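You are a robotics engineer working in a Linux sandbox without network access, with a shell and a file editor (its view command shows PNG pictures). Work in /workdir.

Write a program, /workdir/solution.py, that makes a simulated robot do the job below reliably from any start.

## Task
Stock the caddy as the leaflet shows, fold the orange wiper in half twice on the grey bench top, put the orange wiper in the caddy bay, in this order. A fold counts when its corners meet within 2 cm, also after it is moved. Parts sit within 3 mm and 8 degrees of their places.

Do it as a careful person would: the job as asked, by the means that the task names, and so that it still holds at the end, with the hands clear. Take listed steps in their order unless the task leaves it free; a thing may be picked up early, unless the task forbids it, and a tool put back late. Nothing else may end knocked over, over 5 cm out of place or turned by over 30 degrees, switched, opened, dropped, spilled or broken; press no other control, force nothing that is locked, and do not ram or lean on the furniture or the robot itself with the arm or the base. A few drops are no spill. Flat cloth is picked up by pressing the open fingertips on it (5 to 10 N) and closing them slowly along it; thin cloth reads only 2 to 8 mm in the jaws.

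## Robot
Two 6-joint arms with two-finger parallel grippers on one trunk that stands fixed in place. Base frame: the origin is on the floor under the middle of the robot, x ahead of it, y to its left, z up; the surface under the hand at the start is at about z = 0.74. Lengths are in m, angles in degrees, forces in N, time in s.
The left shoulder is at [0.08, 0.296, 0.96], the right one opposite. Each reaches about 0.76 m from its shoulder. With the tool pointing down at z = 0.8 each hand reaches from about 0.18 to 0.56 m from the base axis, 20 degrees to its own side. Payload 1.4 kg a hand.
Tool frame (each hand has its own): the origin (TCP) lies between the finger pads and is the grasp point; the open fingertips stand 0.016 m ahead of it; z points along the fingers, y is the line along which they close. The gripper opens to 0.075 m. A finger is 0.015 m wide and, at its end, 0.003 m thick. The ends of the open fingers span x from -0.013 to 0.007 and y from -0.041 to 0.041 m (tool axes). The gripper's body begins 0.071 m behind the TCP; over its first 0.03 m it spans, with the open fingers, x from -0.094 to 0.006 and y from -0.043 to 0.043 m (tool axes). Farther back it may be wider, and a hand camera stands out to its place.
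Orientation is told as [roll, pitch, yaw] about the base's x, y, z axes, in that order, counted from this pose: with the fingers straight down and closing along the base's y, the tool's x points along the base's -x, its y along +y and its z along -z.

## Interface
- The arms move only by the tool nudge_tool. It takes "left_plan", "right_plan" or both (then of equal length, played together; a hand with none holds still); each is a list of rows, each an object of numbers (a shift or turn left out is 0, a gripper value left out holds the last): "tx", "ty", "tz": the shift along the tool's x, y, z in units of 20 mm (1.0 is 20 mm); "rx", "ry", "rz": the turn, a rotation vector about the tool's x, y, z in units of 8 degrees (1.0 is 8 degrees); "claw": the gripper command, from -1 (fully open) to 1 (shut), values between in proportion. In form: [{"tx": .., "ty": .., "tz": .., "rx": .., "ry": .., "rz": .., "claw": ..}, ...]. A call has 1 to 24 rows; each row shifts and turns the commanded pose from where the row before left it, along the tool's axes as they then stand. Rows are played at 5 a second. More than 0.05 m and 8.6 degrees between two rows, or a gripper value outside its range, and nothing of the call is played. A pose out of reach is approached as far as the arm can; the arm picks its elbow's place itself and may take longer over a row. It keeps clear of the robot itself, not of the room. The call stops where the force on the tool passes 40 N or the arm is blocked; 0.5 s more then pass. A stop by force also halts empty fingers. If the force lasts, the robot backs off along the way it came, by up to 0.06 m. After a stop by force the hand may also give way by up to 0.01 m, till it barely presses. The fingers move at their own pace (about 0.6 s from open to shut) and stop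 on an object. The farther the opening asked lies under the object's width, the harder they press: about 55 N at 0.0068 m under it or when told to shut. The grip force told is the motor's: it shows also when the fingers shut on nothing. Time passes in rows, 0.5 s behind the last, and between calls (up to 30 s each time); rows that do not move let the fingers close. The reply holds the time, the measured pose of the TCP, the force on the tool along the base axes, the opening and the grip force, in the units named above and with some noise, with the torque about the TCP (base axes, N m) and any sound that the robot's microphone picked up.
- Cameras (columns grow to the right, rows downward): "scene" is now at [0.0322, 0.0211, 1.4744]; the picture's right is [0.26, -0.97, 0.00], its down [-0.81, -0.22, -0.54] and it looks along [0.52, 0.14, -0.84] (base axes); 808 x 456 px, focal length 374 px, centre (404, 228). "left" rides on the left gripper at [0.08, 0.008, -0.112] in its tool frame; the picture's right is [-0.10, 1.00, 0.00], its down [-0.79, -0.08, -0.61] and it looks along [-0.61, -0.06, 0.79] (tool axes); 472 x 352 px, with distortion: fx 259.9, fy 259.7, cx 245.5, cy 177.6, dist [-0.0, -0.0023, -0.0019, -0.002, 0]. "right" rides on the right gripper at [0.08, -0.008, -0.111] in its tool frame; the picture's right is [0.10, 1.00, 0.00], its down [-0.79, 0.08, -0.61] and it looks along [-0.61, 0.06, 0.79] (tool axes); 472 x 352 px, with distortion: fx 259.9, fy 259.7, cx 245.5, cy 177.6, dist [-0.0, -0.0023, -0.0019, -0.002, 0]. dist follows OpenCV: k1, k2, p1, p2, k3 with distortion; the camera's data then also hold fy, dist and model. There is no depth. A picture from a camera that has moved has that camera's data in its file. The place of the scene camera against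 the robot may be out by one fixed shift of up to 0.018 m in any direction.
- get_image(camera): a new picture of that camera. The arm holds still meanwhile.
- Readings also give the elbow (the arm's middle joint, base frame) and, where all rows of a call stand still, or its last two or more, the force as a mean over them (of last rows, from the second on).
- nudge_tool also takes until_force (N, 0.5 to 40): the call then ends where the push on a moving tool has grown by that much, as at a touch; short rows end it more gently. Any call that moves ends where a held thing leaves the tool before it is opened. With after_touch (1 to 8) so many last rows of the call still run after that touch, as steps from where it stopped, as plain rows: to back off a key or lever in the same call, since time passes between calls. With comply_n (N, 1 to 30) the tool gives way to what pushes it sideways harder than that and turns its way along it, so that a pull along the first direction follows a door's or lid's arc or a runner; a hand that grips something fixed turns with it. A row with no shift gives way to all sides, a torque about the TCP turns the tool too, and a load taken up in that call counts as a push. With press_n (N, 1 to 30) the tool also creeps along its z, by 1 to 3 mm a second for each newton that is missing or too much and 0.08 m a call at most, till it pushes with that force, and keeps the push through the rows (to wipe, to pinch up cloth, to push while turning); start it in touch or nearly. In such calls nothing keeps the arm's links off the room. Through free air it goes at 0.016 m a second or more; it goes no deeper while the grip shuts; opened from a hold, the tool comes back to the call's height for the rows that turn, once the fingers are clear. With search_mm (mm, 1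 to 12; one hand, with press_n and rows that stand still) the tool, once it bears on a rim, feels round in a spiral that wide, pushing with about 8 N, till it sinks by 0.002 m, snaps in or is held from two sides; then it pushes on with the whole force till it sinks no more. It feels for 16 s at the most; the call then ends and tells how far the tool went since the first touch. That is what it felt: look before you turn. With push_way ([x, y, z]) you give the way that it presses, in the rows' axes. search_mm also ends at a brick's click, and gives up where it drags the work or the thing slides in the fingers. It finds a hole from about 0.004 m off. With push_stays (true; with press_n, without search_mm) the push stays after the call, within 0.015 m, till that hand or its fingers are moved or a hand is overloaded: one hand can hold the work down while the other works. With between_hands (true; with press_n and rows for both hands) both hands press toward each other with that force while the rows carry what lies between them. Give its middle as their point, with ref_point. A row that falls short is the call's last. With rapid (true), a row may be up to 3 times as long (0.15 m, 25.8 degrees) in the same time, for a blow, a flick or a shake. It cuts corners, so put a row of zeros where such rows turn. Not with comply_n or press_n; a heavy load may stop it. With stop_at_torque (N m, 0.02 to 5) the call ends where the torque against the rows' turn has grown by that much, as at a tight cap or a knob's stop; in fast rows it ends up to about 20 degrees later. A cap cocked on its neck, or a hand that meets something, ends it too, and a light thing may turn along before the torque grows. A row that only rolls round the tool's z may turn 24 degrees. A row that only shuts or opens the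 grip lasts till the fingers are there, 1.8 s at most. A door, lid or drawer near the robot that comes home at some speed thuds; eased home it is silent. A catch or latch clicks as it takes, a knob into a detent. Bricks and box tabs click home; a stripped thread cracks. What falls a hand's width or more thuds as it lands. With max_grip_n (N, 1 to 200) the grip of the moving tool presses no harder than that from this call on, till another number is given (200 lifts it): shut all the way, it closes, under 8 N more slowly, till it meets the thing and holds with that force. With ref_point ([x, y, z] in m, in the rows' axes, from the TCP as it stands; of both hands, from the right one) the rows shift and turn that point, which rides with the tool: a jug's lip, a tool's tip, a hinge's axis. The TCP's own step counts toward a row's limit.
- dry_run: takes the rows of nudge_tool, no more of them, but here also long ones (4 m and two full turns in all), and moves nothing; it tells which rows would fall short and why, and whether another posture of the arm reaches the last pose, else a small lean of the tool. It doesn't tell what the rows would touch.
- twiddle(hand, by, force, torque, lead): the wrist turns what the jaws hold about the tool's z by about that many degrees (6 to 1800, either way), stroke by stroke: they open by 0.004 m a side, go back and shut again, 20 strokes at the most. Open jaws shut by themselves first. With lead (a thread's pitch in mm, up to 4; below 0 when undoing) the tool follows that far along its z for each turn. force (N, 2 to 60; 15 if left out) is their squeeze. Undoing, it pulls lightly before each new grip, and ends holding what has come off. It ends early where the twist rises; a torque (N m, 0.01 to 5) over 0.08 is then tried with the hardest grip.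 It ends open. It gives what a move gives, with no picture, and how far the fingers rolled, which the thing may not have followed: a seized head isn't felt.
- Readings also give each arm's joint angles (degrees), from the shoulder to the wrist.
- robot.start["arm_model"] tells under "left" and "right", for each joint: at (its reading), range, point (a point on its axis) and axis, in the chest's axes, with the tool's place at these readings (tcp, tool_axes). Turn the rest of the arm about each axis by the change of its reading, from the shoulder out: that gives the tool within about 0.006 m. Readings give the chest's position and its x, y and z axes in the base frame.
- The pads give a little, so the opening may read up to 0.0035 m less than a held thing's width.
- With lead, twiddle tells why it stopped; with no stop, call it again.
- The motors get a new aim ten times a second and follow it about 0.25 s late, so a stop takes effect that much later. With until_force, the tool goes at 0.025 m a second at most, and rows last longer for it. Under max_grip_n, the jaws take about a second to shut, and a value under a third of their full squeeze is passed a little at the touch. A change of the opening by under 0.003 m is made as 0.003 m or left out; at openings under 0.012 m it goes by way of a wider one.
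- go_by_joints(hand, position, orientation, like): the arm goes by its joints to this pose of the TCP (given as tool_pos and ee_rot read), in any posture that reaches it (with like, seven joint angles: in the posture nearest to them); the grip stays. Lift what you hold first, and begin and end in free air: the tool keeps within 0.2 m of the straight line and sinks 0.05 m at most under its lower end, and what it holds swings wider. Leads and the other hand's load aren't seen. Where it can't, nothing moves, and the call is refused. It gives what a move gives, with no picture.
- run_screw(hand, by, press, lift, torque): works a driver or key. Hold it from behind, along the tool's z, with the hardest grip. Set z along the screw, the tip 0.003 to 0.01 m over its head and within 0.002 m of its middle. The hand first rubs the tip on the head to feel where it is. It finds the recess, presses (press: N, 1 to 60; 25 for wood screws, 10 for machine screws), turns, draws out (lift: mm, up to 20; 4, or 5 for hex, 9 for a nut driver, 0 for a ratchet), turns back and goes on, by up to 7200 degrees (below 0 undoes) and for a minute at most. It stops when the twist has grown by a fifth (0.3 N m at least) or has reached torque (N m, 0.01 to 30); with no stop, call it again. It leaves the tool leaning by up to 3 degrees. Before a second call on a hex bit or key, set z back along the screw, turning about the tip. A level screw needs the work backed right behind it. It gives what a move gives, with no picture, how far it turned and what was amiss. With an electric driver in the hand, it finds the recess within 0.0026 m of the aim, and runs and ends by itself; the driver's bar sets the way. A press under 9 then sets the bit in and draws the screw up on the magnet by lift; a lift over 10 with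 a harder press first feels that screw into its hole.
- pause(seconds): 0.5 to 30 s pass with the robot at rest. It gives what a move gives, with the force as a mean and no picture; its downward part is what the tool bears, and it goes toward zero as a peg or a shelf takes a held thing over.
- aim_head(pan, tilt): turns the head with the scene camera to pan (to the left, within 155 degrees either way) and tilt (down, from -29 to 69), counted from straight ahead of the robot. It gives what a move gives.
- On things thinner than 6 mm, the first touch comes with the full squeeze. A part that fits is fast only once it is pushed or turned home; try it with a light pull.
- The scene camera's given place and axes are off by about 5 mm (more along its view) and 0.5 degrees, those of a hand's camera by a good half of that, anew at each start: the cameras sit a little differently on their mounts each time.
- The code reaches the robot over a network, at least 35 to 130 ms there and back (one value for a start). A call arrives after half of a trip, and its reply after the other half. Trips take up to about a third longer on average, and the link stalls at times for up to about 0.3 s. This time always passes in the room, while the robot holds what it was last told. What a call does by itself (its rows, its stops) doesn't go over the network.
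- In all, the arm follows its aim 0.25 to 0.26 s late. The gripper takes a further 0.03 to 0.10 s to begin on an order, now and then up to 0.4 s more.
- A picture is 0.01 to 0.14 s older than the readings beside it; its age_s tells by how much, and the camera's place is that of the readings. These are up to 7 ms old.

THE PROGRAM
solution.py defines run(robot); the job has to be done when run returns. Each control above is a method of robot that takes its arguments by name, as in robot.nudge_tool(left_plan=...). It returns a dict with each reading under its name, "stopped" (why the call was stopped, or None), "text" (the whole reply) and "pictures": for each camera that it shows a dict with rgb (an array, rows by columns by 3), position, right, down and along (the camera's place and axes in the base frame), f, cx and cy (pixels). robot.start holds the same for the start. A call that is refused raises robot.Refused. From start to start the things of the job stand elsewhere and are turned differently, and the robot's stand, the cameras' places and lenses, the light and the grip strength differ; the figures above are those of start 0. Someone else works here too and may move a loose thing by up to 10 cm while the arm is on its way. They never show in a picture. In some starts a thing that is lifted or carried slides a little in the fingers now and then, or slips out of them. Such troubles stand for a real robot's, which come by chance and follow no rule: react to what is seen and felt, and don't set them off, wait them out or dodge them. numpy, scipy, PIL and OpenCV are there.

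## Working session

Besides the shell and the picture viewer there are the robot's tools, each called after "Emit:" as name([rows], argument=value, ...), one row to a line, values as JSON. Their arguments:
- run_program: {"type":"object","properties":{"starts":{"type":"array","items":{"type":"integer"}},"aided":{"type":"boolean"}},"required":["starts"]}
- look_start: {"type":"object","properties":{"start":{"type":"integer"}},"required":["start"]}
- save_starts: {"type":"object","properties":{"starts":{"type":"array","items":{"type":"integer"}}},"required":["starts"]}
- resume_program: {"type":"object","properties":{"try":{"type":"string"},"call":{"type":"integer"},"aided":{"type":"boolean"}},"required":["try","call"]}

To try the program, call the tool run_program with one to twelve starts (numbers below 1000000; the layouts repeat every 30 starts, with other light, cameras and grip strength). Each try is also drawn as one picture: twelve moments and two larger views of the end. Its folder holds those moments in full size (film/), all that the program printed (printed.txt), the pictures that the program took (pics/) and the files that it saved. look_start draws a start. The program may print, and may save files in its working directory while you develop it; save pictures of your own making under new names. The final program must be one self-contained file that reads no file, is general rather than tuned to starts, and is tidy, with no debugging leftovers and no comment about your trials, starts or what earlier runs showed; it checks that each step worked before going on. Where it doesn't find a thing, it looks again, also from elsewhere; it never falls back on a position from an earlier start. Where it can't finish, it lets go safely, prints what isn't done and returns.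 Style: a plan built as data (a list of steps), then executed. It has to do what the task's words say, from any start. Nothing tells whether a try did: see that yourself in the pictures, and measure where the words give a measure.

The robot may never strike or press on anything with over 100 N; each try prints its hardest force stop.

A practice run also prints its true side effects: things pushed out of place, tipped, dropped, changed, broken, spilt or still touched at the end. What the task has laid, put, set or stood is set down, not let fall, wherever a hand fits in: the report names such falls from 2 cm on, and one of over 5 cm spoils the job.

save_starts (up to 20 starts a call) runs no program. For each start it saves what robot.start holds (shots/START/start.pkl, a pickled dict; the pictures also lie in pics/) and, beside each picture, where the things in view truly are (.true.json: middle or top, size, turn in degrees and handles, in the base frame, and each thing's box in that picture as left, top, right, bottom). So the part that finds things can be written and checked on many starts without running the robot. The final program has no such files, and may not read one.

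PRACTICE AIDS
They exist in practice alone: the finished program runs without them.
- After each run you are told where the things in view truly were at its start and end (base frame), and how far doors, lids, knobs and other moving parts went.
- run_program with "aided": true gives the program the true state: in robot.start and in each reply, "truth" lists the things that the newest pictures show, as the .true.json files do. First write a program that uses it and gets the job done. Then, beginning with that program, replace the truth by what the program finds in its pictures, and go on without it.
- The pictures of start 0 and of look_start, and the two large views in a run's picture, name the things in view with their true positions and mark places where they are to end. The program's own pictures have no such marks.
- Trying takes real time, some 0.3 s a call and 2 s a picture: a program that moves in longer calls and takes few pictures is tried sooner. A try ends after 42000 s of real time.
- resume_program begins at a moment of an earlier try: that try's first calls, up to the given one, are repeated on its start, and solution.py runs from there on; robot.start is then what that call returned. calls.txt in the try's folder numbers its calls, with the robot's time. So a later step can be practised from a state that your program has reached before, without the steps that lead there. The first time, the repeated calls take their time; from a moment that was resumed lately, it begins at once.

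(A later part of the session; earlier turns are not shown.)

View /workdir/view/v.png

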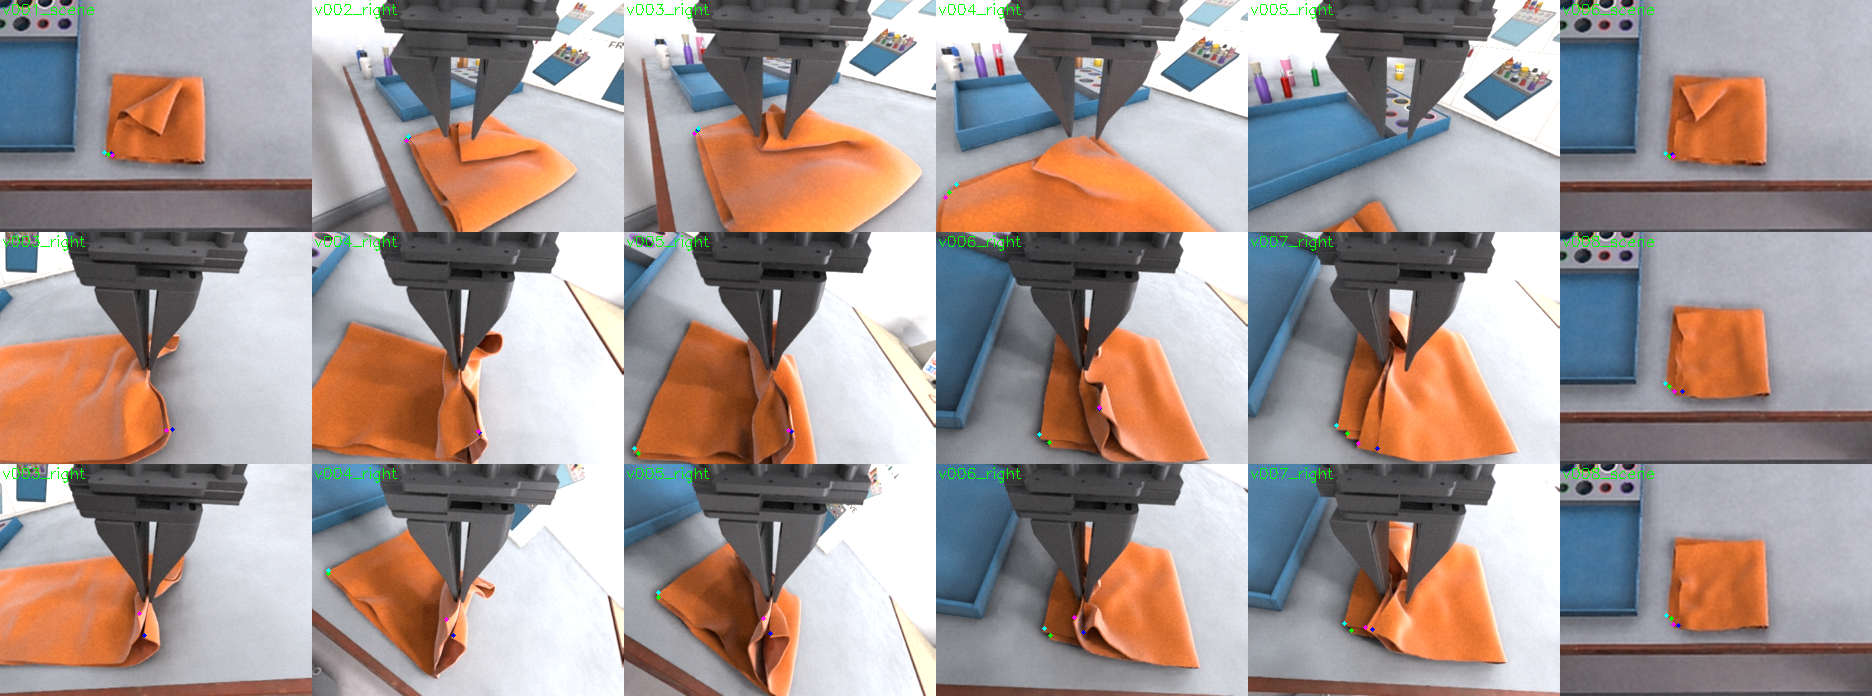

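```bash
cd /workdir/dev; wc -l src/*.py; cat src/66_folding.py
```

```text
   107 src/00_head.py
   307 src/10_arm.py
   105 src/20_view.py
   148 src/25_things.py
   286 src/30_deck.py
   167 src/35_parts.py
   197 src/40_room.py
   212 src/45_survey.py
   309 src/50_stocking.py
   161 src/60_wiper.py
   202 src/62_handling.py
   176 src/64_spreading.py
   332 src/66_folding.py
  2709 total
# ---------------------------------------------------------------- folding the wiper

HALF_SIDE = WIPER_SIDE / 2
TAUT, GATHER_DEPTH = 0.003, {1: 0.032, 2: 0.036, 4: 0.038}
# Stations of a held edge: how far it is inward of its place, and how high.
DRAWING = [(0.292, 0.303), (0.231, 0.256), (0.165, 0.216), (0.099, 0.161), (0.05, 0.099), (0.017, 0.047), (0, 0.008)]
TRAILING = [(0.215, 0.165), (0.19, 0.128), (0.15, 0.112), (0.11, 0.095), (0.07, 0.068), (0.03, 0.035), (0, 0.012)]
INTO_BAY = [(0.155, 0.2, 0.04), (0.155, 0.15, 0.04), (0.14, 0.125, 0.034), (0.115, 0.1, 0.027), (0.09, 0.078, 0.02), (0.066, 0.054, 0.012), (0.04, 0.032, 0.006), (0.014, 0.018, 0)]
FLIPPING = [([(0.225, 0.045), (0.195, 0.078), (0.15, 0.098), (0.1, 0.09)], 15), ([(0.055, 0.06)], 30), ([(0.025, 0.04), (0.008, 0.026), (0, 0.014)], 45)]
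END_GAP, SHORT, OUTWARD, STOW_GAP = 0.045, 0.023, 0.005, 0.018
CORNER_OPENING = 0.036
MATCHED = (0.009, 0.011, 0.014, 0.017)


@dataclass
class Hem:
    """An edge of the wiper with a corner for each hand. The cloth lies ahead of it, or behind it if it is mirrored."""

    corners: dict
    mirrored: bool = False

    @classmethod
    def near(cls, outline, heading=180):
        """The side of a four-sided outline that faces a heading."""
        return cls({hand: outline.frame[(outline.frame @ level(heading - 45 * side)).argmax()] for hand, side in SIDE.items()})

    @classmethod
    def running(cls, corner, heading, length, mirrored=False):
        return cls({"left": corner, "right": corner + length * level(heading)}, mirrored)

    @property
    def middle(self):
        return np.mean(list(self.corners.values()), 0)

    @property
    def length(self):
        return np.linalg.norm(self.corners["right"] - self.corners["left"])

    @property
    def along(self):
        return unit(self.corners["right"] - self.corners["left"])

    @property
    def inward(self):
        return np.cross(UP, self.along) * (-1 if self.mirrored else 1)


def smooth_hem(outline, far, depth, within):
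    """The near or far hem, if it has its full length and the cloth lies smooth for a depth behind it."""
    for left, right in permutations(outline.corners, 2):
        hem = Hem({"left": left.point, "right": right.point}, far)
        offsets = (outline.points[outline.sure] - hem.middle) @ np.c_[hem.along, hem.inward]
        along, inward = offsets[offsets[:, 1] < depth].T
        flaws = [abs(hem.length - WIPER_SIDE), left.blunt, right.blunt, np.abs(np.minimum(HALF_SIDE - np.abs(along), inward)).max()]
        if hem.along[1] < -0.75 and max(flaws) < 0.1: dbg('hem', far, np.round(flaws, 3), round(outline.area / WIPER_SIDE**2, 2))  #dbg
        if hem.along[1] < -0.75 and max(flaws) < within:
            return hem


def near_hem(outline, within=0.02):
    return smooth_hem(outline, False, 0.04, within)


def gather(edge, inward, facing, plies):
    """A pinch that takes all plies at a point of an edge: one fingertip pins them, the other sweeps along the bench."""
    opening = GATHER_DEPTH[plies] + 0.008
    place = at_height(edge + (opening / 2 - 0.008) * inward, BENCH_Z + 0.0005 + 0.0008 * plies)
    return Pinch(place, inward, opening, inward * opening / 2, facing, rise=0.0024 * plies - 0.001, weight=4.5)


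def edge_gathers(hem, hand, inset):
    inside = SIDE[hand] * hem.along
    return [gather(hem.corners[hand] + (gap + inset) * inside, hem.inward, facing * inside, 1) for facing, gap in ((1, 0.006), (-1, 0.021))]


def middle_pleats(line, hand):
    """Pleats that raise the end of a line across the cloth."""
    inside = SIDE[hand] * line.along
    return [Pinch(line.corners[hand] + gap * inside, level(heading_of(line.inward) + turn), facing=facing * inside, cost=(turn / 10) ** 2)
            for facing, gap in ((1, 0.01), (-1, 0.024)) for turn in (0, -15, 15, -30, 30) if facing == SIDE[hand]]


def hem_holds(room, hem, pinches_at):
    """Holds for both hands at the ends of an edge, or None."""
    if hem is None or min(corner[0] for corner in hem.corners.values()) < room.front + 0.008:
        return None
    holds, cost = best_holds(room, {hand: pinches_at(hem, hand) for hand in SIDE})
    dbg('chosen', cost, holds and [(round(h.heading), h.lean) for h in holds.values()])  #dbg
    return holds if cost < 40 else None


def ends_on(outline, line):
    """A line across the cloth, with its ends on the outline."""
    along, across = ((outline.points - line.middle) @ np.c_[line.along, line.inward]).T
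    ends = {hand: along[(np.abs(across) < 0.015) & (side * along < 0)] for hand, side in SIDE.items()}
    return Hem({hand: line.middle + line.along * np.median(np.r_[each, 0]) for hand, each in ends.items()})


def middle_line(room, outline):
    """The line across the middle of the open cloth, measured from the hem that trailed, and the holds for its ends; or None."""
    hem = room.trailed is not None and smooth_hem(outline, room.trailed == 0, HALF_SIDE + 0.02, 0.023)
    if hem:
        middle = ends_on(outline, Hem({hand: corner + HALF_SIDE * hem.inward - 0.014 * level(0) for hand, corner in hem.corners.items()}))
        holds = hem_holds(room, middle, middle_pleats)
        return holds and (middle, holds)


def lies_flat(room, outline):
    """Whether the cloth lies open and square, where the hands can take it."""
    return bool(outline.area > 0.83 * WIPER_SIDE**2 and middle_line(room, outline))


def lies_halved(room, outline, within=0.022):
    return bool(outline.misfit(HALF_SIDE + 0.005, WIPER_SIDE) < within and Hem.near(outline).length > 1.5 * HALF_SIDE)


def lies_quartered(room, outline, within=0.03):
    return outline.misfit(HALF_SIDE, HALF_SIDE) < within


def lies_in_bay(room, outline, within=0.025):
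    offsets = carry(np.linalg.inv(room.caddy), outline.points) - BAY_MIDDLE
    return lies_quartered(room, outline, within) and np.abs(offsets[:, :2]).max() < BAY_HALF + 0.008


def corner_offsets(outline, hem, corner, depth, within=0.025):
    """How far inward of a hem's expected corner its edge and, for a depth, its side show; None for what is hidden."""
    offsets = (outline.points[outline.sure] - hem.corners[corner]) @ np.c_[hem.inward, SIDE[corner] * hem.along]
    found = [None, None]
    for axis, last in enumerate((0.075, depth)):
        run = offsets[:, 1 - axis] - (found[0] or 0)
        near = (np.abs(offsets[:, axis]) < within) & (run > 0.006) & (run < last)
        if near.sum() > 10:
            found[axis] = np.median(offsets[near, axis])
    dbg('edge off', corner, found)  #dbg
    return found


def sight_edge(rig, edge, within=0.025, depth=0.045):
    """The edge with its corners where the hands' cameras show them."""
    corners = {}
    for hand, corner in edge.corners.items():
        across, along = corner_offsets(Outline(rig.look(hand), corner), edge, hand, depth, within)
        corners[hand] = corner + (across or 0) * edge.inward + (along or 0) * SIDE[hand] * edge.along
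    return replace(edge, corners=corners)


def take_hem(rig, room, hem, holds, sighted=True):
    """Take an edge, sighted again from close by; tells the holds and where each lies from its corner, along the edge and inward."""
    if holds is None:
        raise Trouble("the hands cannot take the wiper where it lies")
    hover_over(rig, room, holds, 0.04)
    seen = sight_edge(rig, hem) if sighted else hem
    holds = close_on(rig, {hand: hold.moved(pose_of(seen.corners[hand] - hem.corners[hand])) for hand, hold in holds.items()})
    offsets = {hand: (hold.pinch.at(0) - seen.corners[hand]) @ np.c_[seen.along, seen.inward] for hand, hold in holds.items()}
    return holds, {hand: offset - [SIDE[hand] * TAUT, 0] for hand, offset in offsets.items()}


def hinged(along):
    """The stiffness of hands that turn most easily about an edge."""
    return np.r_[6 - 5.5 * along[:2] ** 2, 3]


def tracks_over(place, offsets, stations):
    """Ways for both hands through stations: distances inward of their places on an edge, and heights."""
    return {hand: place.corners[hand] + offset @ [place.along, place.inward] + np.asarray(stations) @ [place.inward, UP] for hand, offset in offsets.items()}


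def axes_of(holds):
    return {hand: hold.axes for hand, hold in holds.items()}


def hang_and_lay(rig, room, hem, axes, offsets, place, stations):
    """Lift a held edge to the first station over a place and go through the others; tells the hands' axes for that place."""
    turn = turn_about_z(wrapped(heading_of(place.along) - heading_of(hem.along)))
    axes, tracks = {hand: turn[:3, :3] @ each for hand, each in axes.items()}, tracks_over(place, offsets, stations)
    carry_wiper(rig, room, {hand: track[0] for hand, track in tracks.items()}, axes, stiffness=hinged(unit(hem.along + place.along)))
    rig.look('scene'); W('hanging'); ST('hang')  #dbg
    lead_wiper(rig, room, {hand: track[1:] for hand, track in tracks.items()}, axes, stiffness=hinged(place.along))
    return axes


def open_along(rig, way, weight, opening=0.04, hands=SIDE):
    """Open the hands while they move along a way by half of their opening, and lift them."""
    [rig.look(hand) for hand in hands]; ST('down')  #dbg
    openings = line(0.003, opening, 8)
    rig.press({hand: [shifted(rig.arms[hand].pose, each / 2 * way) for each in openings] for hand in hands},
              dict.fromkeys(hands, [weight * (0.7 * way - UP)] * len(openings)), dict.fromkeys(hands, openings))
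    lift_off(rig, dict.fromkeys(hands, weight), 0.045)


def draw_back(rig, room, near, holds):
    """Hang the open cloth from its near hem and lay it out toward the robot."""
    place = Hem.running(working_corner(room) + [0.006, 0.015, 0], -92, WIPER_SIDE)
    holds, offsets = take_hem(rig, room, near, holds)
    axes = hang_and_lay(rig, room, near, axes_of(holds), offsets, place, DRAWING)
    ends = tracks_over(place, offsets, [0, BENCH_Z - WIPER_Z])
    touch_down(rig, {hand: at_tip(end, axes[hand]) for hand, end in ends.items()}, dict.fromkeys(SIDE, 3.0))
    open_along(rig, -place.inward, 3.0)
    room.trailed = 0


def turn_over(rig, room, near, holds):
    """Hang the open cloth from its near hem and lay it out away from the robot, so that the other hem comes near."""
    place = Hem.running(working_corner(room) + [0.31, -0.005, 0.012], -90, min(near.length + 0.025, WIPER_SIDE), mirrored=True)
    holds, offsets = take_hem(rig, room, near, holds)
    hang_and_lay(rig, room, near, axes_of(holds), offsets, place, DRAWING)
    let_go(rig, room)
    room.trailed = 180


def fold_first(rig, room, outline):
    """Lift the cloth by its middle line until the halves hang, and lay them down with their corners toward the robot."""
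    middle, holds = middle_line(room, outline)
    place = Hem.running(working_corner(room) + [0.15, -0.015, 0], -90, WIPER_SIDE, mirrored=True)
    holds, offsets = take_hem(rig, room, middle, holds, sighted=False)
    hang_and_lay(rig, room, middle, axes_of(holds), offsets, place, TRAILING)
    open_along(rig, -place.inward, 0.0)
    room.lowest = {}


def corner_pleats(hem, corners):
    """Pleats along a hem that take the top ply alone, near its corners."""
    ways = {hand: SIDE[hand] * hem.along for hand in corners}
    return {hand: [Pinch(corner + 0.016 * hem.inward + (0.012 + CORNER_OPENING / 2) * ways[hand], ways[hand], CORNER_OPENING,
                         ways[hand] * CORNER_OPENING / 2, hem.inward, weight=6.0)] for hand, corner in corners.items()}


def move_corners(rig, room, holds, shifts):
    """Pinch up corners of the top ply, shift them, and smooth the pleats out again."""
    hover_over(rig, room, holds, 0.025)
    holds = {hand: hold.moved(pose_of(shifts[hand])) for hand, hold in pinch_up(rig, holds).items()}
    if holds:
        tracks = {hand: [hold.pinch.at(0) + 0.022 * UP - shifts[hand] / 2, hold.pinch.at(0) + 0.015 * UP] for hand, hold in holds.items()}
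        lead_wiper(rig, room, tracks, axes_of(holds), step=0.012)
        weights, openings = dict.fromkeys(holds, 6.0), line(0.003, CORNER_OPENING + 0.004, 10)
        misses = touch_down(rig, {hand: hold.pose(0) for hand, hold in holds.items()}, weights)
        rig.press({hand: [shifted(hold.pose(0), misses[hand] - each / 2 * hold.pinch.way) for each in openings] for hand, hold in holds.items()},
                  {hand: [-3 * hold.pinch.way - weights[hand] * UP] * len(openings) for hand, hold in holds.items()},
                  dict.fromkeys(holds, openings))
        lift_off(rig, weights, 0.035)


def match_corners(rig, room, outline, hands, plies):
    """Bring the top ply's near corners onto the ones that show below them, or that did so before."""
    hem, z = Hem.near(outline), room.floor(outline.middle) + 0.001 * plies
    idle = None if "right" in hands else rig.arms["right"].balls
    corners = {hand: at_height(hem.corners[hand], z) for hand in hands}
    views = choose_holds(room, corner_pleats(hem, corners), idle)
    for within in MATCHED:
        hover_over(rig, room, views, 0.045, FULL_OPENING)
        tops, shifts, worst = {}, {}, 0
        for hand, corner in corners.items():
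            tops[hand], tip = ply_corners(rig.look(hand), corner, np.array([hem.inward, SIDE[hand] * hem.along]))
            shown = [tip] if np.linalg.norm(tip - tops[hand]) > 0.006 else []
            below = [room.lowest.get(hand, tip), *shown][1 - plies:]
            room.lowest[hand] = below[0]
            shifts[hand] = at_height(np.mean(below, 0) - tops[hand], 0) + 0.003 * hem.inward
            worst = max(worst, pdist([tops[hand], *below]).max())
        dbg_plies(hem, z, tops, shifts, worst, room)  #dbg
        if worst < within:
            return
        if worst < 0.08 and within != MATCHED[-1]:
            move_corners(rig, room, choose_holds(room, corner_pleats(hem, tops), idle), shifts)
    raise Trouble("the wiper's corners do not meet")


def side_edge(outline, hand):
    """The folded cloth's edge on a hand's side, from its near corner to its far one."""
    edge = Hem.near(outline, 90 * SIDE[hand])
    return Hem({"left": edge.corners[other(hand)], "right": edge.corners[hand]}, mirrored=hand == "left")


def sight_corner(rig, hand, edge, depth=0.045):
    """The edge moved to where a hand's camera shows its near corner."""
    across, along = corner_offsets(Outline(rig.look(hand), edge.corners["left"]), edge, "left", depth)
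    shift = (across or 0) * edge.inward + (along or 0) * edge.along
    return replace(edge, corners={each: point + shift for each, point in edge.corners.items()})


def take_edge(rig, room, hand, edge, gap, plies):
    """Gather an edge at a gap from its near corner; tells the hand's axes and the gap as it came about."""
    pinch = gather(edge.corners["left"] + gap * edge.along, edge.inward, edge.along, plies)
    holds = choose_holds(room, {hand: [pinch]}, rig.arms[other(hand)].balls)
    hover_over(rig, room, holds, 0.04)
    seen = sight_corner(rig, hand, edge)
    hold = close_on(rig, {hand: holds[hand].moved(pose_of(seen.middle - edge.middle))})[hand]
    return hold.axes, (hold.pinch.at(0) - seen.corners["left"]) @ edge.along


def rolled(axes, angle):
    """Axes of a hand that has turned about the edge that it holds, its back toward the left."""
    return Rotation.from_rotvec(angle * level(heading_of(axes[:, 1]) + 90), degrees=True).as_matrix() @ axes


def slip_off(rig, hand, opening):
    """Open a hand with its lower finger at rest, and draw it back, out from under the edge that it held."""
    rig.look(hand); ST('down')  #dbg
    _, across, ahead = rig.arms[hand].pose[:3, :3].T
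    rig.shift({hand: opening / 2 * across * np.sign(across[2])}, jaws={hand: opening}, rest=2)
    rig.look(hand); ST('open')  #dbg
    rig.shift({hand: -0.06 * ahead}, step=0.012)


def fold_second(rig, room, outline):
    """Take the doubled cloth's right end and bring it over onto the left one."""
    goal = side_edge(outline, "left")
    axes, gap = take_edge(rig, room, "right", side_edge(outline, "right"), END_GAP, 2)
    for stations, roll in FLIPPING:
        track = goal.corners["left"] + (gap - OUTWARD) * goal.along + (np.array(stations) + [SHORT, 0]) @ [goal.inward, UP]
        lead_wiper(rig, room, {"right": track}, {"right": rolled(axes, roll)}, stiffness=hinged(goal.along), step=0.02, rest=2)
        if stations is not FLIPPING[-1][0]:
            goal = sight_corner(rig, "right", goal, 0.03)
    rig.settle({"right": at_tip(track[-1], rig.arms["right"].pose[:3, :3])}, within=0.003, tries=1)
    dbg('aims', goal.corners["left"], track[-1], tips(rig))  #dbg
    slip_off(rig, "right", 0.016)


def stow_wiper(rig, room, outline, place=None):
    """Hang the folded cloth from its open edge, close to its four corners, and lay it out in the bay from right to left."""
    edge = side_edge(outline, "left")
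    axes, gap = take_edge(rig, room, "left", edge, STOW_GAP, 4)
    ST('closed')  #dbg
    corner = at_height(carry(room.caddy, BAY_MIDDLE + [-HALF_SIDE / 2, HALF_SIDE / 2, 0]), BAY_Z)
    place = place or Hem.running(corner, heading_of(room.caddy[:3, 0]), HALF_SIDE, mirrored=True)
    axes = {"left": rolled(turn_about_z(heading_of(place.along) - heading_of(edge.along))[:3, :3] @ axes, 35)}
    track = place.corners["left"] + gap * place.along + np.array(INTO_BAY) @ [place.inward, UP, place.along]
    carry_wiper(rig, room, {"left": track[0]}, axes, stiffness=hinged(place.along))
    rig.look('scene'); rig.look('left'); W('hanging'); ST('hang')  #dbg
    lead_wiper(rig, room, {"left": track[1:]}, axes, stiffness=hinged(place.along), step=0.02)
    slip_off(rig, "left", 0.035)
    room.lowest = {}
```

```bash
cd /workdir/dev; cat regrip.py; echo ------; cat loop.py; echo -----; cat mix.py; echo ----; cat e2.py; cat B.sh
```

```text
GV={'old':dict(roll=0.54,rise=0.0086,weight=4.5,depth=0.038),'cap':dict(roll=0.2,rise=0.0086,weight=6.0,depth=0.038),
    'low':dict(roll=0.24,rise=0.0055,weight=7.0,depth=0.038),'deep':dict(roll=0.2,rise=0.0086,weight=6.0,depth=0.048),'short':dict(roll=0.24,rise=0.0086,weight=6.0,depth=0.030)}
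def regrip(rig,room,o,gv,rv,gap=0.018,bay=False):
    global MOST_ROLL
    g=GV[gv]; MOST_ROLL=g['roll']; GATHER_DEPTH[4]=g['depth']
    try:
        edge=side_edge(o,'left')
        pinch=replace(gather(edge.corners['left']+gap*edge.along,edge.inward,edge.along,4),rise=g['rise'],weight=g['weight'])
        pinch.place[2]=BENCH_Z+g['rise']*0.43
        holds=choose_holds(room,{'left':[pinch]},rig.arms['right'].balls); hover_over(rig,room,holds,0.04)
        seen=sight_corner(rig,'left',edge); dbg_stack(seen)
        got=pinch_up(rig,{'left':holds['left'].moved(pose_of(seen.middle-edge.middle))})
    finally: MOST_ROLL=0.54
    ST('closed'); axes=holds['left'].axes; here=tips(rig)['left']
    lead_wiper(rig,room,{'left':[here+0.03*UP+0.01*edge.inward]},{'left':rolled(axes,20)},rest=2) if got else None
    rig.look('left'); c=W('_'); miss=int((c[:,2]<tips(rig)['left'][2]-0.03).sum()) if got else 4; dbg('ST CATCH',gv,'missed',miss,np.round(1e3*(c[_D.ids,2]-tips(rig)['left'][2])))
    if miss:
        if got: lead_wiper(rig,room,{'left':[at_height(here,BENCH_Z+0.014)]},{'left':rolled(axes,35)})
        slip_off(rig,'left',0.035); return False
    gap=(got['left'].pinch.at(0)-seen.corners['left'])@edge.along
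    corner=at_height(carry(room.caddy,BAY_MIDDLE+[-HALF_SIDE/2,HALF_SIDE/2,0]),BAY_Z) if bay else working_corner(room)+[0.02,-0.025,-0.002]
    place=Hem.running(corner,heading_of(room.caddy[:3,0]),HALF_SIDE,mirrored=True)
    roll={'slip':35,'drag':15,'flat':55,'rub':35}[rv]
    upright=turn_about_z(heading_of(place.along)-heading_of(edge.along))[:3,:3]@axes
    track=place.corners['left']+gap*place.along+(np.array(INTO_BAY)+[g['depth']-0.038,0,0])@[place.inward,UP,place.along]
    carry_wiper(rig,room,{'left':track[0]},{'left':rolled(upright,20)},stiffness=hinged(place.along))
    rig.look('scene'); ST('hang')
    lead_wiper(rig,room,{'left':track[1:]},{'left':rolled(upright,roll)},stiffness=hinged(place.along),step=0.02)
    if rv=='drag':
        touch_down(rig,{'left':at_tip(at_height(track[-1],corner[2]+0.005),rig.arms['left'].pose[:3,:3])},{'left':3.0}); open_along(rig,-place.inward,3.0,0.046,['left'])
    else: slip_off(rig,'left',{'slip':0.035,'flat':0.016,'rub':0.010}[rv])
    return True
def dbg_stack(edge):
    c=W('_'); dbg_save('stack',view=_D.n-1,all=c[_D.ids],corner=edge.corners['left'],ways=np.array([edge.along,edge.inward]))
def flip(rig,room,o,gap=0.045,depth=0.036,short=0.023,rolls=(15,30,45),yaws=(0,0,0),leans=(0,0,0),high=0.0,opening=0.016,back=False):
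    GATHER_DEPTH[2]=depth; goal=side_edge(o,'left'); start=side_edge(o,'right'); short+=depth-0.036
    axes,gap=take_edge(rig,room,'right',start,gap,2); here=tips(rig)['right']; done=[]
    for (stations,_),roll,yaw,lean in zip(FLIPPING,rolls,yaws,leans):
        st=np.array(stations); st=st+[short,0]+high*np.c_[(st[:,0]>0.16)*1.0,st[:,1]/0.098*(st[:,0]>0.05)]
        track=goal.corners['left']+(gap-OUTWARD)*goal.along+st@[goal.inward,UP]
        ax=Rotation.from_rotvec(-lean*level(90),degrees=True).as_matrix()@turn_about_z(yaw)[:3,:3]@rolled(axes,roll)
        lead_wiper(rig,room,{'right':track},{'right':ax},stiffness=hinged(goal.along),step=0.02,rest=2); done+=list(track)
        if stations is not FLIPPING[-1][0]: goal=sight_corner(rig,'right',goal,0.03)
    rig.settle({'right':at_tip(track[-1],rig.arms['right'].pose[:3,:3])},within=0.003,tries=1)
    slip_off(rig,'right',opening)
def sweep(rig,room,o,z=0.013):
    edge=side_edge(o,'left'); P=lambda a,b,h:edge.corners['left']+a*edge.along+b*edge.inward+(h-0.002)*UP
    axes=tool_axes(50,25); way=[P(0.035,0.095,z),P(0.06,0.07,z),P(0.085,0.05,z+0.008),P(0.11,0.03,z+0.016),P(0.15,0.0,z+0.012),P(0.165,-0.01,0.06)]
    travel(rig,room,{'right':at_tip(way[0]+0.04*UP,axes)},jaws={'right':0.02}); rig.look('right')
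    for part in (way[:2],way[2:4],way[4:]):
        rig.move({'right':[at_tip(p,axes) for p in part]},step=0.015); rig.look('right')
------
def fold_first_(rig,room,o):
    order_corners(W('flat')); fold_first(rig,room,o)
STEPS=[('spread',spread_wiper,lies_flat),('fold1',fold_first_,partial(lies_halved,within=0.045)),('align',partial(match_corners,hands=SIDE,plies=2),lies_halved),
 ('fold2',fold_second,partial(lies_quartered,within=0.045)),('tidy',partial(match_corners,hands=['left'],plies=4),lies_quartered),('stow',stow_wiper,partial(lies_in_bay,within=0.04)),('bay',partial(match_corners,hands=['left'],plies=4),lies_in_bay)]
def cloth_loop(rig,room,index,until,steps=99,strict=False):
    o=survey(rig,'start')
    while _D.time<until and steps:
        name,do,check=STEPS[index]; steps-=1
        try:
            do(rig,room,o); park(rig,room); ok=True
        except Exception as e:
            import traceback
            if not isinstance(e,Trouble): dbg('CRASH',traceback.format_exc())
            dbg('TROUBLE',name,e); let_go(rig,room); ok=False
        o=survey(rig,name)
        if index: ST(name)
        good=ok and bool(check(room,o))
        dbg('RESULT',room.goes[-1].replace(' ','') if name=='spread' else name,good)
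        if strict and not good and name!='spread': return
        lenient=name in('align','tidy','bay') and STEPS[index-1][2](room,o)
        index=index+1 if good or lenient else index if not ok and name in('fold1','fold2','stow') and STEPS[index-1][2](room,o) else 0
        if index==0 and name!='spread': room.goes.clear()
        if index==len(STEPS):
            dbg('DONE'); index=0; room.goes.clear()
            if strict: return
-----
def layout_of(robot):
    return _CAL.get(start_sig(robot),{}).get('start')
def run(robot):
    n=layout_of(robot); rig,caddy=dev_setup(robot); parts,until=ARGS
    if n in parts or n is None:
        room=find_room(rig.look('scene'),rig.arms); room.caddy=caddy; parts_loop(rig,room,until)
        park(rig,room); rig.shift({'left':0*UP},max_grip_n=200)
    else: room=dev_room(caddy,rig.arms)
    cloth_loop(rig,room,0,until)
----
def run(robot):
    what,ids=ARGS
    rig,caddy=dev_setup(robot,False); rig.look('scene'); room=dev_room(caddy,rig.arms)
    o=survey(rig,'start'); _D.ids=ids; ST("start")
    for f,k in what:
        f(rig,room,o,**k)
        park(rig,room,['left' if f is regrip else 'right']); o=survey(rig,'x'); ST(f'{f.__name__} {k} -> {_D.n-1}')
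#!/bin/bash
# B.sh template 'args' [start] [lib]
cd /workdir/dev; (cat ${4:-loop.py}; sed "s/ARGS/$2/" $1) > cur.py; python3 build.py cur.py ${3:-25}
```

```bash
cd /workdir/dev; cat src/00_head.py src/10_arm.py
```

```text
"""Stock the press care caddy, fold the orange wiper twice and lay it in the caddy's bay.

Lengths are in metres and angles in degrees unless a name says otherwise. A pose is a
4 x 4 matrix in the base frame. The arms' readings are some degrees off, so the program
first fits their errors to pictures of the caddy's deck and then works in corrected poses.
"""

from contextlib import suppress
from dataclasses import dataclass, field, replace
from functools import cached_property, lru_cache, partial
from itertools import permutations, product, repeat

import cv2
import numpy as np
from scipy import ndimage
from scipy.optimize import least_squares
from scipy.spatial.distance import cdist, pdist
from scipy.spatial.transform import Rotation

BENCH_Z = 0.74
UP = np.array([0.0, 0.0, 1.0])


class Trouble(Exception):
    """A step could not be done."""


# ---------------------------------------------------------------- poses


def pose_of(point, axes=np.eye(3)):
    pose = np.eye(4)
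    pose[:3, :3], pose[:3, 3] = axes, point
    return pose


def small_motion(six):
    """The pose given by a shift and a rotation vector in radians."""
    return pose_of(six[:3], Rotation.from_rotvec(six[3:6]).as_matrix())


def turn_about_z(angle):
    return small_motion([0, 0, 0, 0, 0, np.radians(angle)])


def six_of(pose):
    return np.r_[pose[:3, 3], Rotation.from_matrix(pose[:3, :3]).as_rotvec()]


def between(start, end):
    """The end pose as seen from the start pose."""
    return np.linalg.solve(start, end)


def carry(pose, points):
    return np.asarray(points) @ pose[:3, :3].T + pose[:3, 3]


def shifted(pose, by):
    return pose_of(pose[:3, 3] + by, pose[:3, :3])


def blend(start, end, share):
    turn = Rotation.from_matrix(start[:3, :3].T @ end[:3, :3]).as_rotvec()
    axes = start[:3, :3] @ Rotation.from_rotvec(turn * share).as_matrix()
    return pose_of(start[:3, 3] + share * (end[:3, 3] - start[:3, 3]), axes)


def gap(start, end):
    """Distance and angle between two poses."""
    six = six_of(between(start, end))
    return np.linalg.norm(six[:3]), np.degrees(np.linalg.norm(six[3:]))


def unit(vector):
    vector = np.asarray(vector, float)
    return vector / np.maximum(np.linalg.norm(vector, axis=-1, keepdims=True), 1e-12)


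def level(heading):
    """The level unit vector with this heading."""
    angle = np.radians(heading)
    return np.stack([np.cos(angle), np.sin(angle), 0 * angle], -1)


def heading_of(vector):
    return np.degrees(np.arctan2(vector[..., 1], vector[..., 0]))


def wrapped(angle):
    return (angle + 180) % 360 - 180


def at_height(point, z):
    return np.array([point[0], point[1], z])


def tool_axes(heading, lean, roll=0.0):
    """Axes of a tool whose fingers lean from straight down toward a heading."""
    angles = np.stack(np.broadcast_arrays(roll, -np.asarray(lean), heading), -1)
    return Rotation.from_euler("xyz", angles, degrees=True).as_matrix() * [-1, 1, -1]


def tool_pose(point, heading, lean, roll=0.0):
    return pose_of(point, tool_axes(heading, lean, roll))


# ---------------------------------------------------------------- the arms

SIDE = {"left": 1.0, "right": -1.0}
SHOULDER_OUT, UPPER_ARM, FOREARM, WRIST, HAND, TCP_ASIDE = 0.02, 0.264, 0.2522, 0.074, 0.1666, 0.044
FOREARM_BEND = np.radians(13.76)
JOINT_RANGE = np.array([[-148, 173], [-88, 118], [2, 175], [-88, 88], [2, 178], [-118, 118]], float)
PLAY = 0.16
# For each joint: the angle that its friction makes it trail by, and its stiffness in N m per radian.
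FRICTION = np.array([0.22, 0.68, 0.52, 0.25, 0.24, 0.28])
STIFFNESS = np.array([80.0, 80.0, 80.0, 11.0, 11.0, 10.0])
FULL_OPENING = 0.075
FINGER_END = np.array([0.0, 0.0, 0.016])
CAMERA_PLACE = np.array([0.08, 0.0, -0.112])
# A finger from its tip up: z, the x of its sloping edge, its thickness.
FINGER_SHAPE = [(0.014, -0.010, 0.003), (0.005, -0.018, 0.004), (-0.005, -0.027, 0.005), (-0.015, -0.036, 0.007),
                (-0.027, -0.047, 0.012), (-0.040, -0.060, 0.017), (-0.057, -0.090, 0.023)]


def arm_root(hand):
    return np.array([0.06, 0.3 * SIDE[hand], 0.96])


def solve_arm(hand, points, axes):
    """Joint angles for tool points and axes, and the length that the arm has to spare."""
    side = SIDE[hand]
    tool_x, tool_z = axes[..., :, 0], axes[..., :, 2]
    wrist = points - TCP_ASIDE * tool_x - HAND * tool_z - arm_root(hand)
    swing = heading_of(wrist)
    out, across = level(swing), level(swing + 90)
    pitch = np.arctan2((tool_z * out).sum(-1), tool_z[..., 2] + 0 * swing) % (2 * np.pi)
    far = (wrist * out).sum(-1) - WRIST * np.sin(pitch) - SHOULDER_OUT
    high = wrist[..., 2] - WRIST * np.cos(pitch)
    span = np.hypot(far, high)
    bend = np.arccos(np.clip((span**2 - UPPER_ARM**2 - FOREARM**2) / (2 * UPPER_ARM * FOREARM), -1, 1))
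    shoulder = np.arctan2(far, high) - np.arctan2(FOREARM * np.sin(bend), UPPER_ARM + FOREARM * np.cos(bend))
    elbow = bend + FOREARM_BEND
    rest_x = np.cos(pitch)[..., None] * out - np.sin(pitch)[..., None] * UP
    twist = np.arctan2((np.cross(rest_x, tool_x) * tool_z).sum(-1), (rest_x * tool_x).sum(-1))
    sideways = np.pi / 2 + side * np.arcsin(np.clip((tool_z * across).sum(-1), -1, 1))
    angles = [-side * np.radians(swing), shoulder, elbow, pitch - shoulder - elbow, sideways, -side * twist]
    return np.degrees(np.stack(angles, -1)), UPPER_ARM + FOREARM - span


def joints_at(hand, pose):
    return solve_arm(hand, pose[:3, 3], pose[:3, :3])[0]


def arm_points(hand, angles):
    """The shoulder, the elbow and the two wrist points at these joint angles."""
    out = level(-SIDE[hand] * angles[..., :1])
    pitches = np.cumsum(np.radians(angles[..., 1:4]), -1) - [0, FOREARM_BEND, 0]
    links = (np.sin(pitches)[..., None] * out + np.cos(pitches)[..., None] * UP) * [[UPPER_ARM], [FOREARM], [WRIST]]
    return np.cumsum(np.concatenate([arm_root(hand) + SHOULDER_OUT * out, links], -2), -2)


def pose_at(hand, angles):
    side = SIDE[hand]
    points = arm_points(hand, angles)
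    sideways, twist = np.radians(angles[4:])
    along, across = unit(points[3] - points[2]), level(90 - side * angles[0])
    tool_z = np.sin(sideways) * along - side * np.cos(sideways) * across
    rest_x = np.cross(across, along)
    tool_x = np.cos(twist) * rest_x - side * np.sin(twist) * np.cross(tool_z, rest_x)
    axes = np.stack([tool_x, np.cross(tool_z, tool_x), tool_z], 1)
    return pose_of(points[3] + HAND * tool_z + TCP_ASIDE * tool_x, axes)


def hand_balls(hand, opening):
    """Balls that fill the hand, in the tool's frame: rows of x, y, z and radius."""
    balls = []
    for z, far_x, thick in FINGER_SHAPE:
        for x in np.linspace(0.007 - thick / 2, far_x + thick / 2, 2 + int((0.007 - far_x) / 0.014)):
            balls += [(x, side * (opening + thick) / 2, z, thick / 2) for side in (-1, 1)]
    balls += [(x, y, -0.076, 0.014) for x in (-0.082, -0.044, -0.006) for y in (-0.034, -0.011, 0.011, 0.034)]
    balls += [(-TCP_ASIDE, 0, z, 0.032) for z in (-0.11, -0.14, -0.17)]
    balls += [(x, 0.004 * SIDE[hand], -0.118, 0.008) for x in (0.005, 0.025, 0.045, 0.06)]
    return np.array(balls + [(0.084, 0.008 * SIDE[hand], -0.117, 0.019)])


def lowest_of(pose):
    """The height of the open hand's lowest point."""
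    balls = hand_balls("left", FULL_OPENING)
    return (carry(pose, balls[:, :3])[:, 2] - balls[:, 3]).min()


def reading_error(hand, read, errors, slack=0.0):
    """The motion that takes a pose as read to the real one.

    errors holds six joint offsets and the small motion by which the arm's root is off; slack is
    where the first joint stands in its play. The other joints sag under the arm's weight.
    """
    angles = joints_at(hand, read)
    points = arm_points(hand, angles)
    out = (points - points[0]) @ level(-SIDE[hand] * angles[0])
    sag = [slack, 0.45 * out[1:].sum(), 0, 3.8 * (out[3] - out[2]), -0.2 * np.tanh((angles[4] - 90) / 15), 0]
    root = pose_of(arm_root(hand))
    real = root @ small_motion(errors[6:]) @ between(root, pose_at(hand, angles + errors[:6] + sag))
    return real @ np.linalg.inv(pose_at(hand, angles))


def give_under(hand, angles, force):
    """By how much the joints give way when the fingertips press with a force."""
    tips = [carry(pose_at(hand, angles + turn), FINGER_END) for turn in np.r_[np.zeros((1, 6)), 0.01 * np.eye(6)]]
    return np.degrees((tips[1:] - tips[0]) @ force / np.radians(0.01) / STIFFNESS)


@dataclass
class Arm:
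    """What is known of one arm: its readings, its fitted errors and how it is commanded.

    The command lies beyond the aimed joint angles by lag, which overcomes the joints' friction.
    """

    hand: str
    errors: np.ndarray = field(default_factory=lambda: np.zeros(12))
    camera_error: np.ndarray = field(default_factory=lambda: np.eye(4))
    lag: np.ndarray = field(default_factory=lambda: np.zeros(6))
    aim: np.ndarray = None
    command: np.ndarray = None
    read: np.ndarray = None
    angles: np.ndarray = None
    force: np.ndarray = None
    opening: float = FULL_OPENING
    slack: float = 0.0

    def take(self, reply, way=()):
        """Take over the readings after the arm has come along a way of joint angles."""
        roll, pitch, yaw = reply[f"{self.hand}_ee_rot"]
        self.read = tool_pose(reply[f"{self.hand}_tool_pos"], yaw, -pitch, roll)
        angles = joints_at(self.hand, self.read)
        if self.angles is not None:
            between_ends = [each[0] for each in way if abs(each[0] - angles[0]) > 0.5]
            for change in np.diff([self.angles[0], *between_ends, angles[0]]):
                self.slack = np.clip(self.slack - change, -PLAY, PLAY)
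        self.angles = angles
        self.force = np.array(reply.get(f"{self.hand}_mean force", reply[f"{self.hand}_contact_force"]))
        self.opening = reply[f"{self.hand}_opening"]

    def rebase(self, lag):
        """Reckon the command anew from the readings."""
        self.aim, self.lag = self.angles, lag
        self.command = pose_at(self.hand, self.angles + lag)

    def steps(self, poses, forces):
        """For each pose as read: the aim, the lag and the command that presses with a force."""
        aim, lag = self.aim, self.lag
        for pose, force in zip(poses, forces):
            before, aim = aim, joints_at(self.hand, pose)
            lag = np.clip(lag + 10 * (aim - before), np.minimum(lag, -FRICTION), np.maximum(lag, FRICTION))
            give = 0 if force is None else give_under(self.hand, aim, force)
            yield aim, lag, pose_at(self.hand, aim + lag + give)

    def error_at(self, read):
        return reading_error(self.hand, read, self.errors, self.slack)

    def as_read(self, real):
        read = real
        for _ in range(3):
            read = np.linalg.solve(self.error_at(read), real)
        return read

    def leeway(self, points, axes):
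        """The length and the least joint angle that the arm has to spare at real tool points and axes."""
        root = pose_of(arm_root(self.hand))
        back = root @ np.linalg.inv(root @ small_motion(self.errors[6:]))
        angles, spare = solve_arm(self.hand, carry(back, points), back[:3, :3] @ axes)
        lowest, highest = JOINT_RANGE[:, 0] + np.maximum(self.errors[:6], 0), JOINT_RANGE[:, 1] + np.minimum(self.errors[:6], 0)
        return spare, np.minimum(angles - lowest, highest - angles).min(-1)

    def reaches(self, points, axes, spare=0.012, angle=4.0):
        length_left, angle_left = self.leeway(points, axes)
        return (length_left > spare) & (angle_left > angle)

    @property
    def pose(self):
        return self.error_at(self.read) @ self.read

    @property
    def point(self):
        return self.pose[:3, 3]

    @property
    def balls(self):
        return balls_at(self.hand, self.pose, self.opening)


def claw_for(opening):
    return float(np.clip(1 - 2 * opening / FULL_OPENING, -1, 1))


def row_between(start, end):
    six = six_of(between(start, end))
    values = np.r_[six[:3] / 0.02, np.degrees(six[3:]) / 8]
    return dict(zip(("tx", "ty", "tz", "rx", "ry", "rz"), values.tolist()))


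def spread(starts, goals, step, turn):
    """Equally many evenly spaced poses for several hands, from their starts to their goals."""
    gaps = np.array([gap(start, goal) for start, goal in zip(starts, goals)])
    count = max(1, int(np.ceil((gaps / [step, turn]).max() - 1e-6)))
    return [[blend(start, goal, (k + 1) / count) for k in range(count)] for start, goal in zip(starts, goals)]


class Rig:
    """The robot, moved and read in corrected poses."""

    def __init__(self, robot):
        self.robot = robot
        self.arms = {hand: Arm(hand) for hand in SIDE}
        self.scene_error = np.eye(4)
        self.take(robot.start)
        for arm in self.arms.values():
            arm.rebase(arm.lag)

    def take(self, reply, ways=None):
        for hand, arm in self.arms.items():
            arm.take(reply, (ways or {}).get(hand, ()))
        return reply

    def play(self, ways, openings=None, forces=None, rest=0, touching=False, **options):
        """Take hands through equally many poses as read; tells why it stopped, if it did.

        openings and forces hold, for some of the hands, one value for each pose. The next move
        makes up for what a hand has fallen short by, unless it presses or may be touching something.
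        """
        openings, forces = openings or {}, forces or {}
        steps = {hand: list(self.arms[hand].steps(way, forces.get(hand, [None] * len(way)))) for hand, way in ways.items()}
        plans, lasts = {hand: [] for hand in ways}, [self.arms[hand].command for hand in ways]
        for index, commands in enumerate(zip(*([command for _, _, command in each] for each in steps.values()))):
            for hand, last, poses in zip(ways, lasts, spread(lasts, commands, 0.049, 8.5)):
                jaws = {"claw": claw_for(openings[hand][index])} if hand in openings else {}
                plans[hand] += [{**row_between(*pair), **jaws} for pair in zip([last] + poses, poses)]
            lasts = commands
        before = {hand: self.arms[hand].angles for hand in ways}
        total = len(next(iter(plans.values()))) + rest
        for part in np.array_split(np.arange(total), -(-total // 24)):
            rows = {f"{hand}_plan": [(plan + [{}] * rest)[k] for k in part] for hand, plan in plans.items()}
            reply = self.robot.nudge_tool(**rows, **options)
            stopped = reply["stopped"] or ("out of reach" if "out of reach" in reply["text"] else None)
            if stopped:
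                break
        self.take(reply, {hand: [aim for aim, _, _ in each] for hand, each in steps.items() if not stopped})
        for hand, each in steps.items():
            arm = self.arms[hand]
            arm.aim, arm.lag, arm.command = each[-1]
            dbg_move(self, hand, reply, options)  #dbg
            if stopped:
                arm.rebase(np.zeros(6))
            elif hand not in forces and not touching:
                moved = (np.abs(arm.angles - before[hand]) > 0.1) & (np.abs(arm.lag) >= FRICTION)
                lag = np.clip(joints_at(hand, arm.command) - arm.angles, -1.6 * FRICTION, 1.6 * FRICTION)
                arm.rebase(lag + 0.25 * moved * (np.sign(arm.lag) * FRICTION - lag))
        return stopped

    def glide(self, ways, step=0.038, jaws=None, **options):
        """Take hands through equally many poses as read, in steps of a length; jaws tells their openings."""
        fine = {hand: [pose_at(hand, self.arms[hand].aim)] for hand in ways}
        for goals in zip(*ways.values()):
            for hand, poses in zip(ways, spread([each[-1] for each in fine.values()], goals, step, min(7.0, 400 * step))):
                fine[hand] += poses
        openings = {hand: [opening] * len(fine[hand]) for hand, opening in (jaws or {}).items()}
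        return self.play({hand: poses[1:] for hand, poses in fine.items()}, openings, **options)

    def move(self, ways, **options):
        return self.glide({hand: [self.arms[hand].as_read(pose) for pose in way] for hand, way in ways.items()},
                          **options)

    def shift(self, shifts, **options):
        return self.move({hand: [shifted(self.arms[hand].pose, by)] for hand, by in shifts.items()}, **options)

    def settle(self, poses, within=0.001, tries=3, **options):
        """Move hands to poses, and again where they have come to rest beside them."""
        for _ in range(tries):
            off = {hand: [pose] for hand, pose in poses.items()
                   if (np.array(gap(self.arms[hand].pose, pose)) > (within, 0.7)).any()}
            if off:
                halves = {hand: [blend(self.arms[hand].pose, way[0], 0.6)] + way for hand, way in off.items()}
                self.move(halves, **options)

    def press(self, ways, forces, openings=None, **options):
        """Take hands through poses in touch with something, one row each, while they press with forces."""
        return self.play({hand: [self.arms[hand].as_read(pose) for pose in way] for hand, way in ways.items()},
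                         openings, forces, **options)

    def swing(self, goals, **options):
        """Take hands to poses by turning their joints evenly, never sinking below both ends."""
        ways = {}
        for hand, goal in goals.items():
            arm = self.arms[hand]
            last = arm.as_read(goal)
            way = [pose_at(hand, arm.aim + share * (joints_at(hand, last) - arm.aim)) for share in (0.25, 0.5, 0.75)]
            floor = min(lowest_of(arm.read), lowest_of(last))
            ways[hand] = [shifted(pose, UP * max(0, floor - lowest_of(pose))) for pose in way] + [last]
        return self.glide(ways, **options)

    def look(self, camera):
        view = View(self.robot.get_image(camera=camera)["pictures"][camera])
        if camera == "scene":
            view.pose = view.given @ self.scene_error
        else:
            arm = self.arms[camera]
            view.read, view.slack, view.tool, view.opening = arm.read, arm.slack, arm.pose, arm.opening
            view.pose = arm.error_at(arm.read) @ view.given @ arm.camera_error
        view.arms_in_view = [arm.balls for hand, arm in self.arms.items() if hand != camera]
        dbg_view(self, camera, view)  #dbg
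        return view
```

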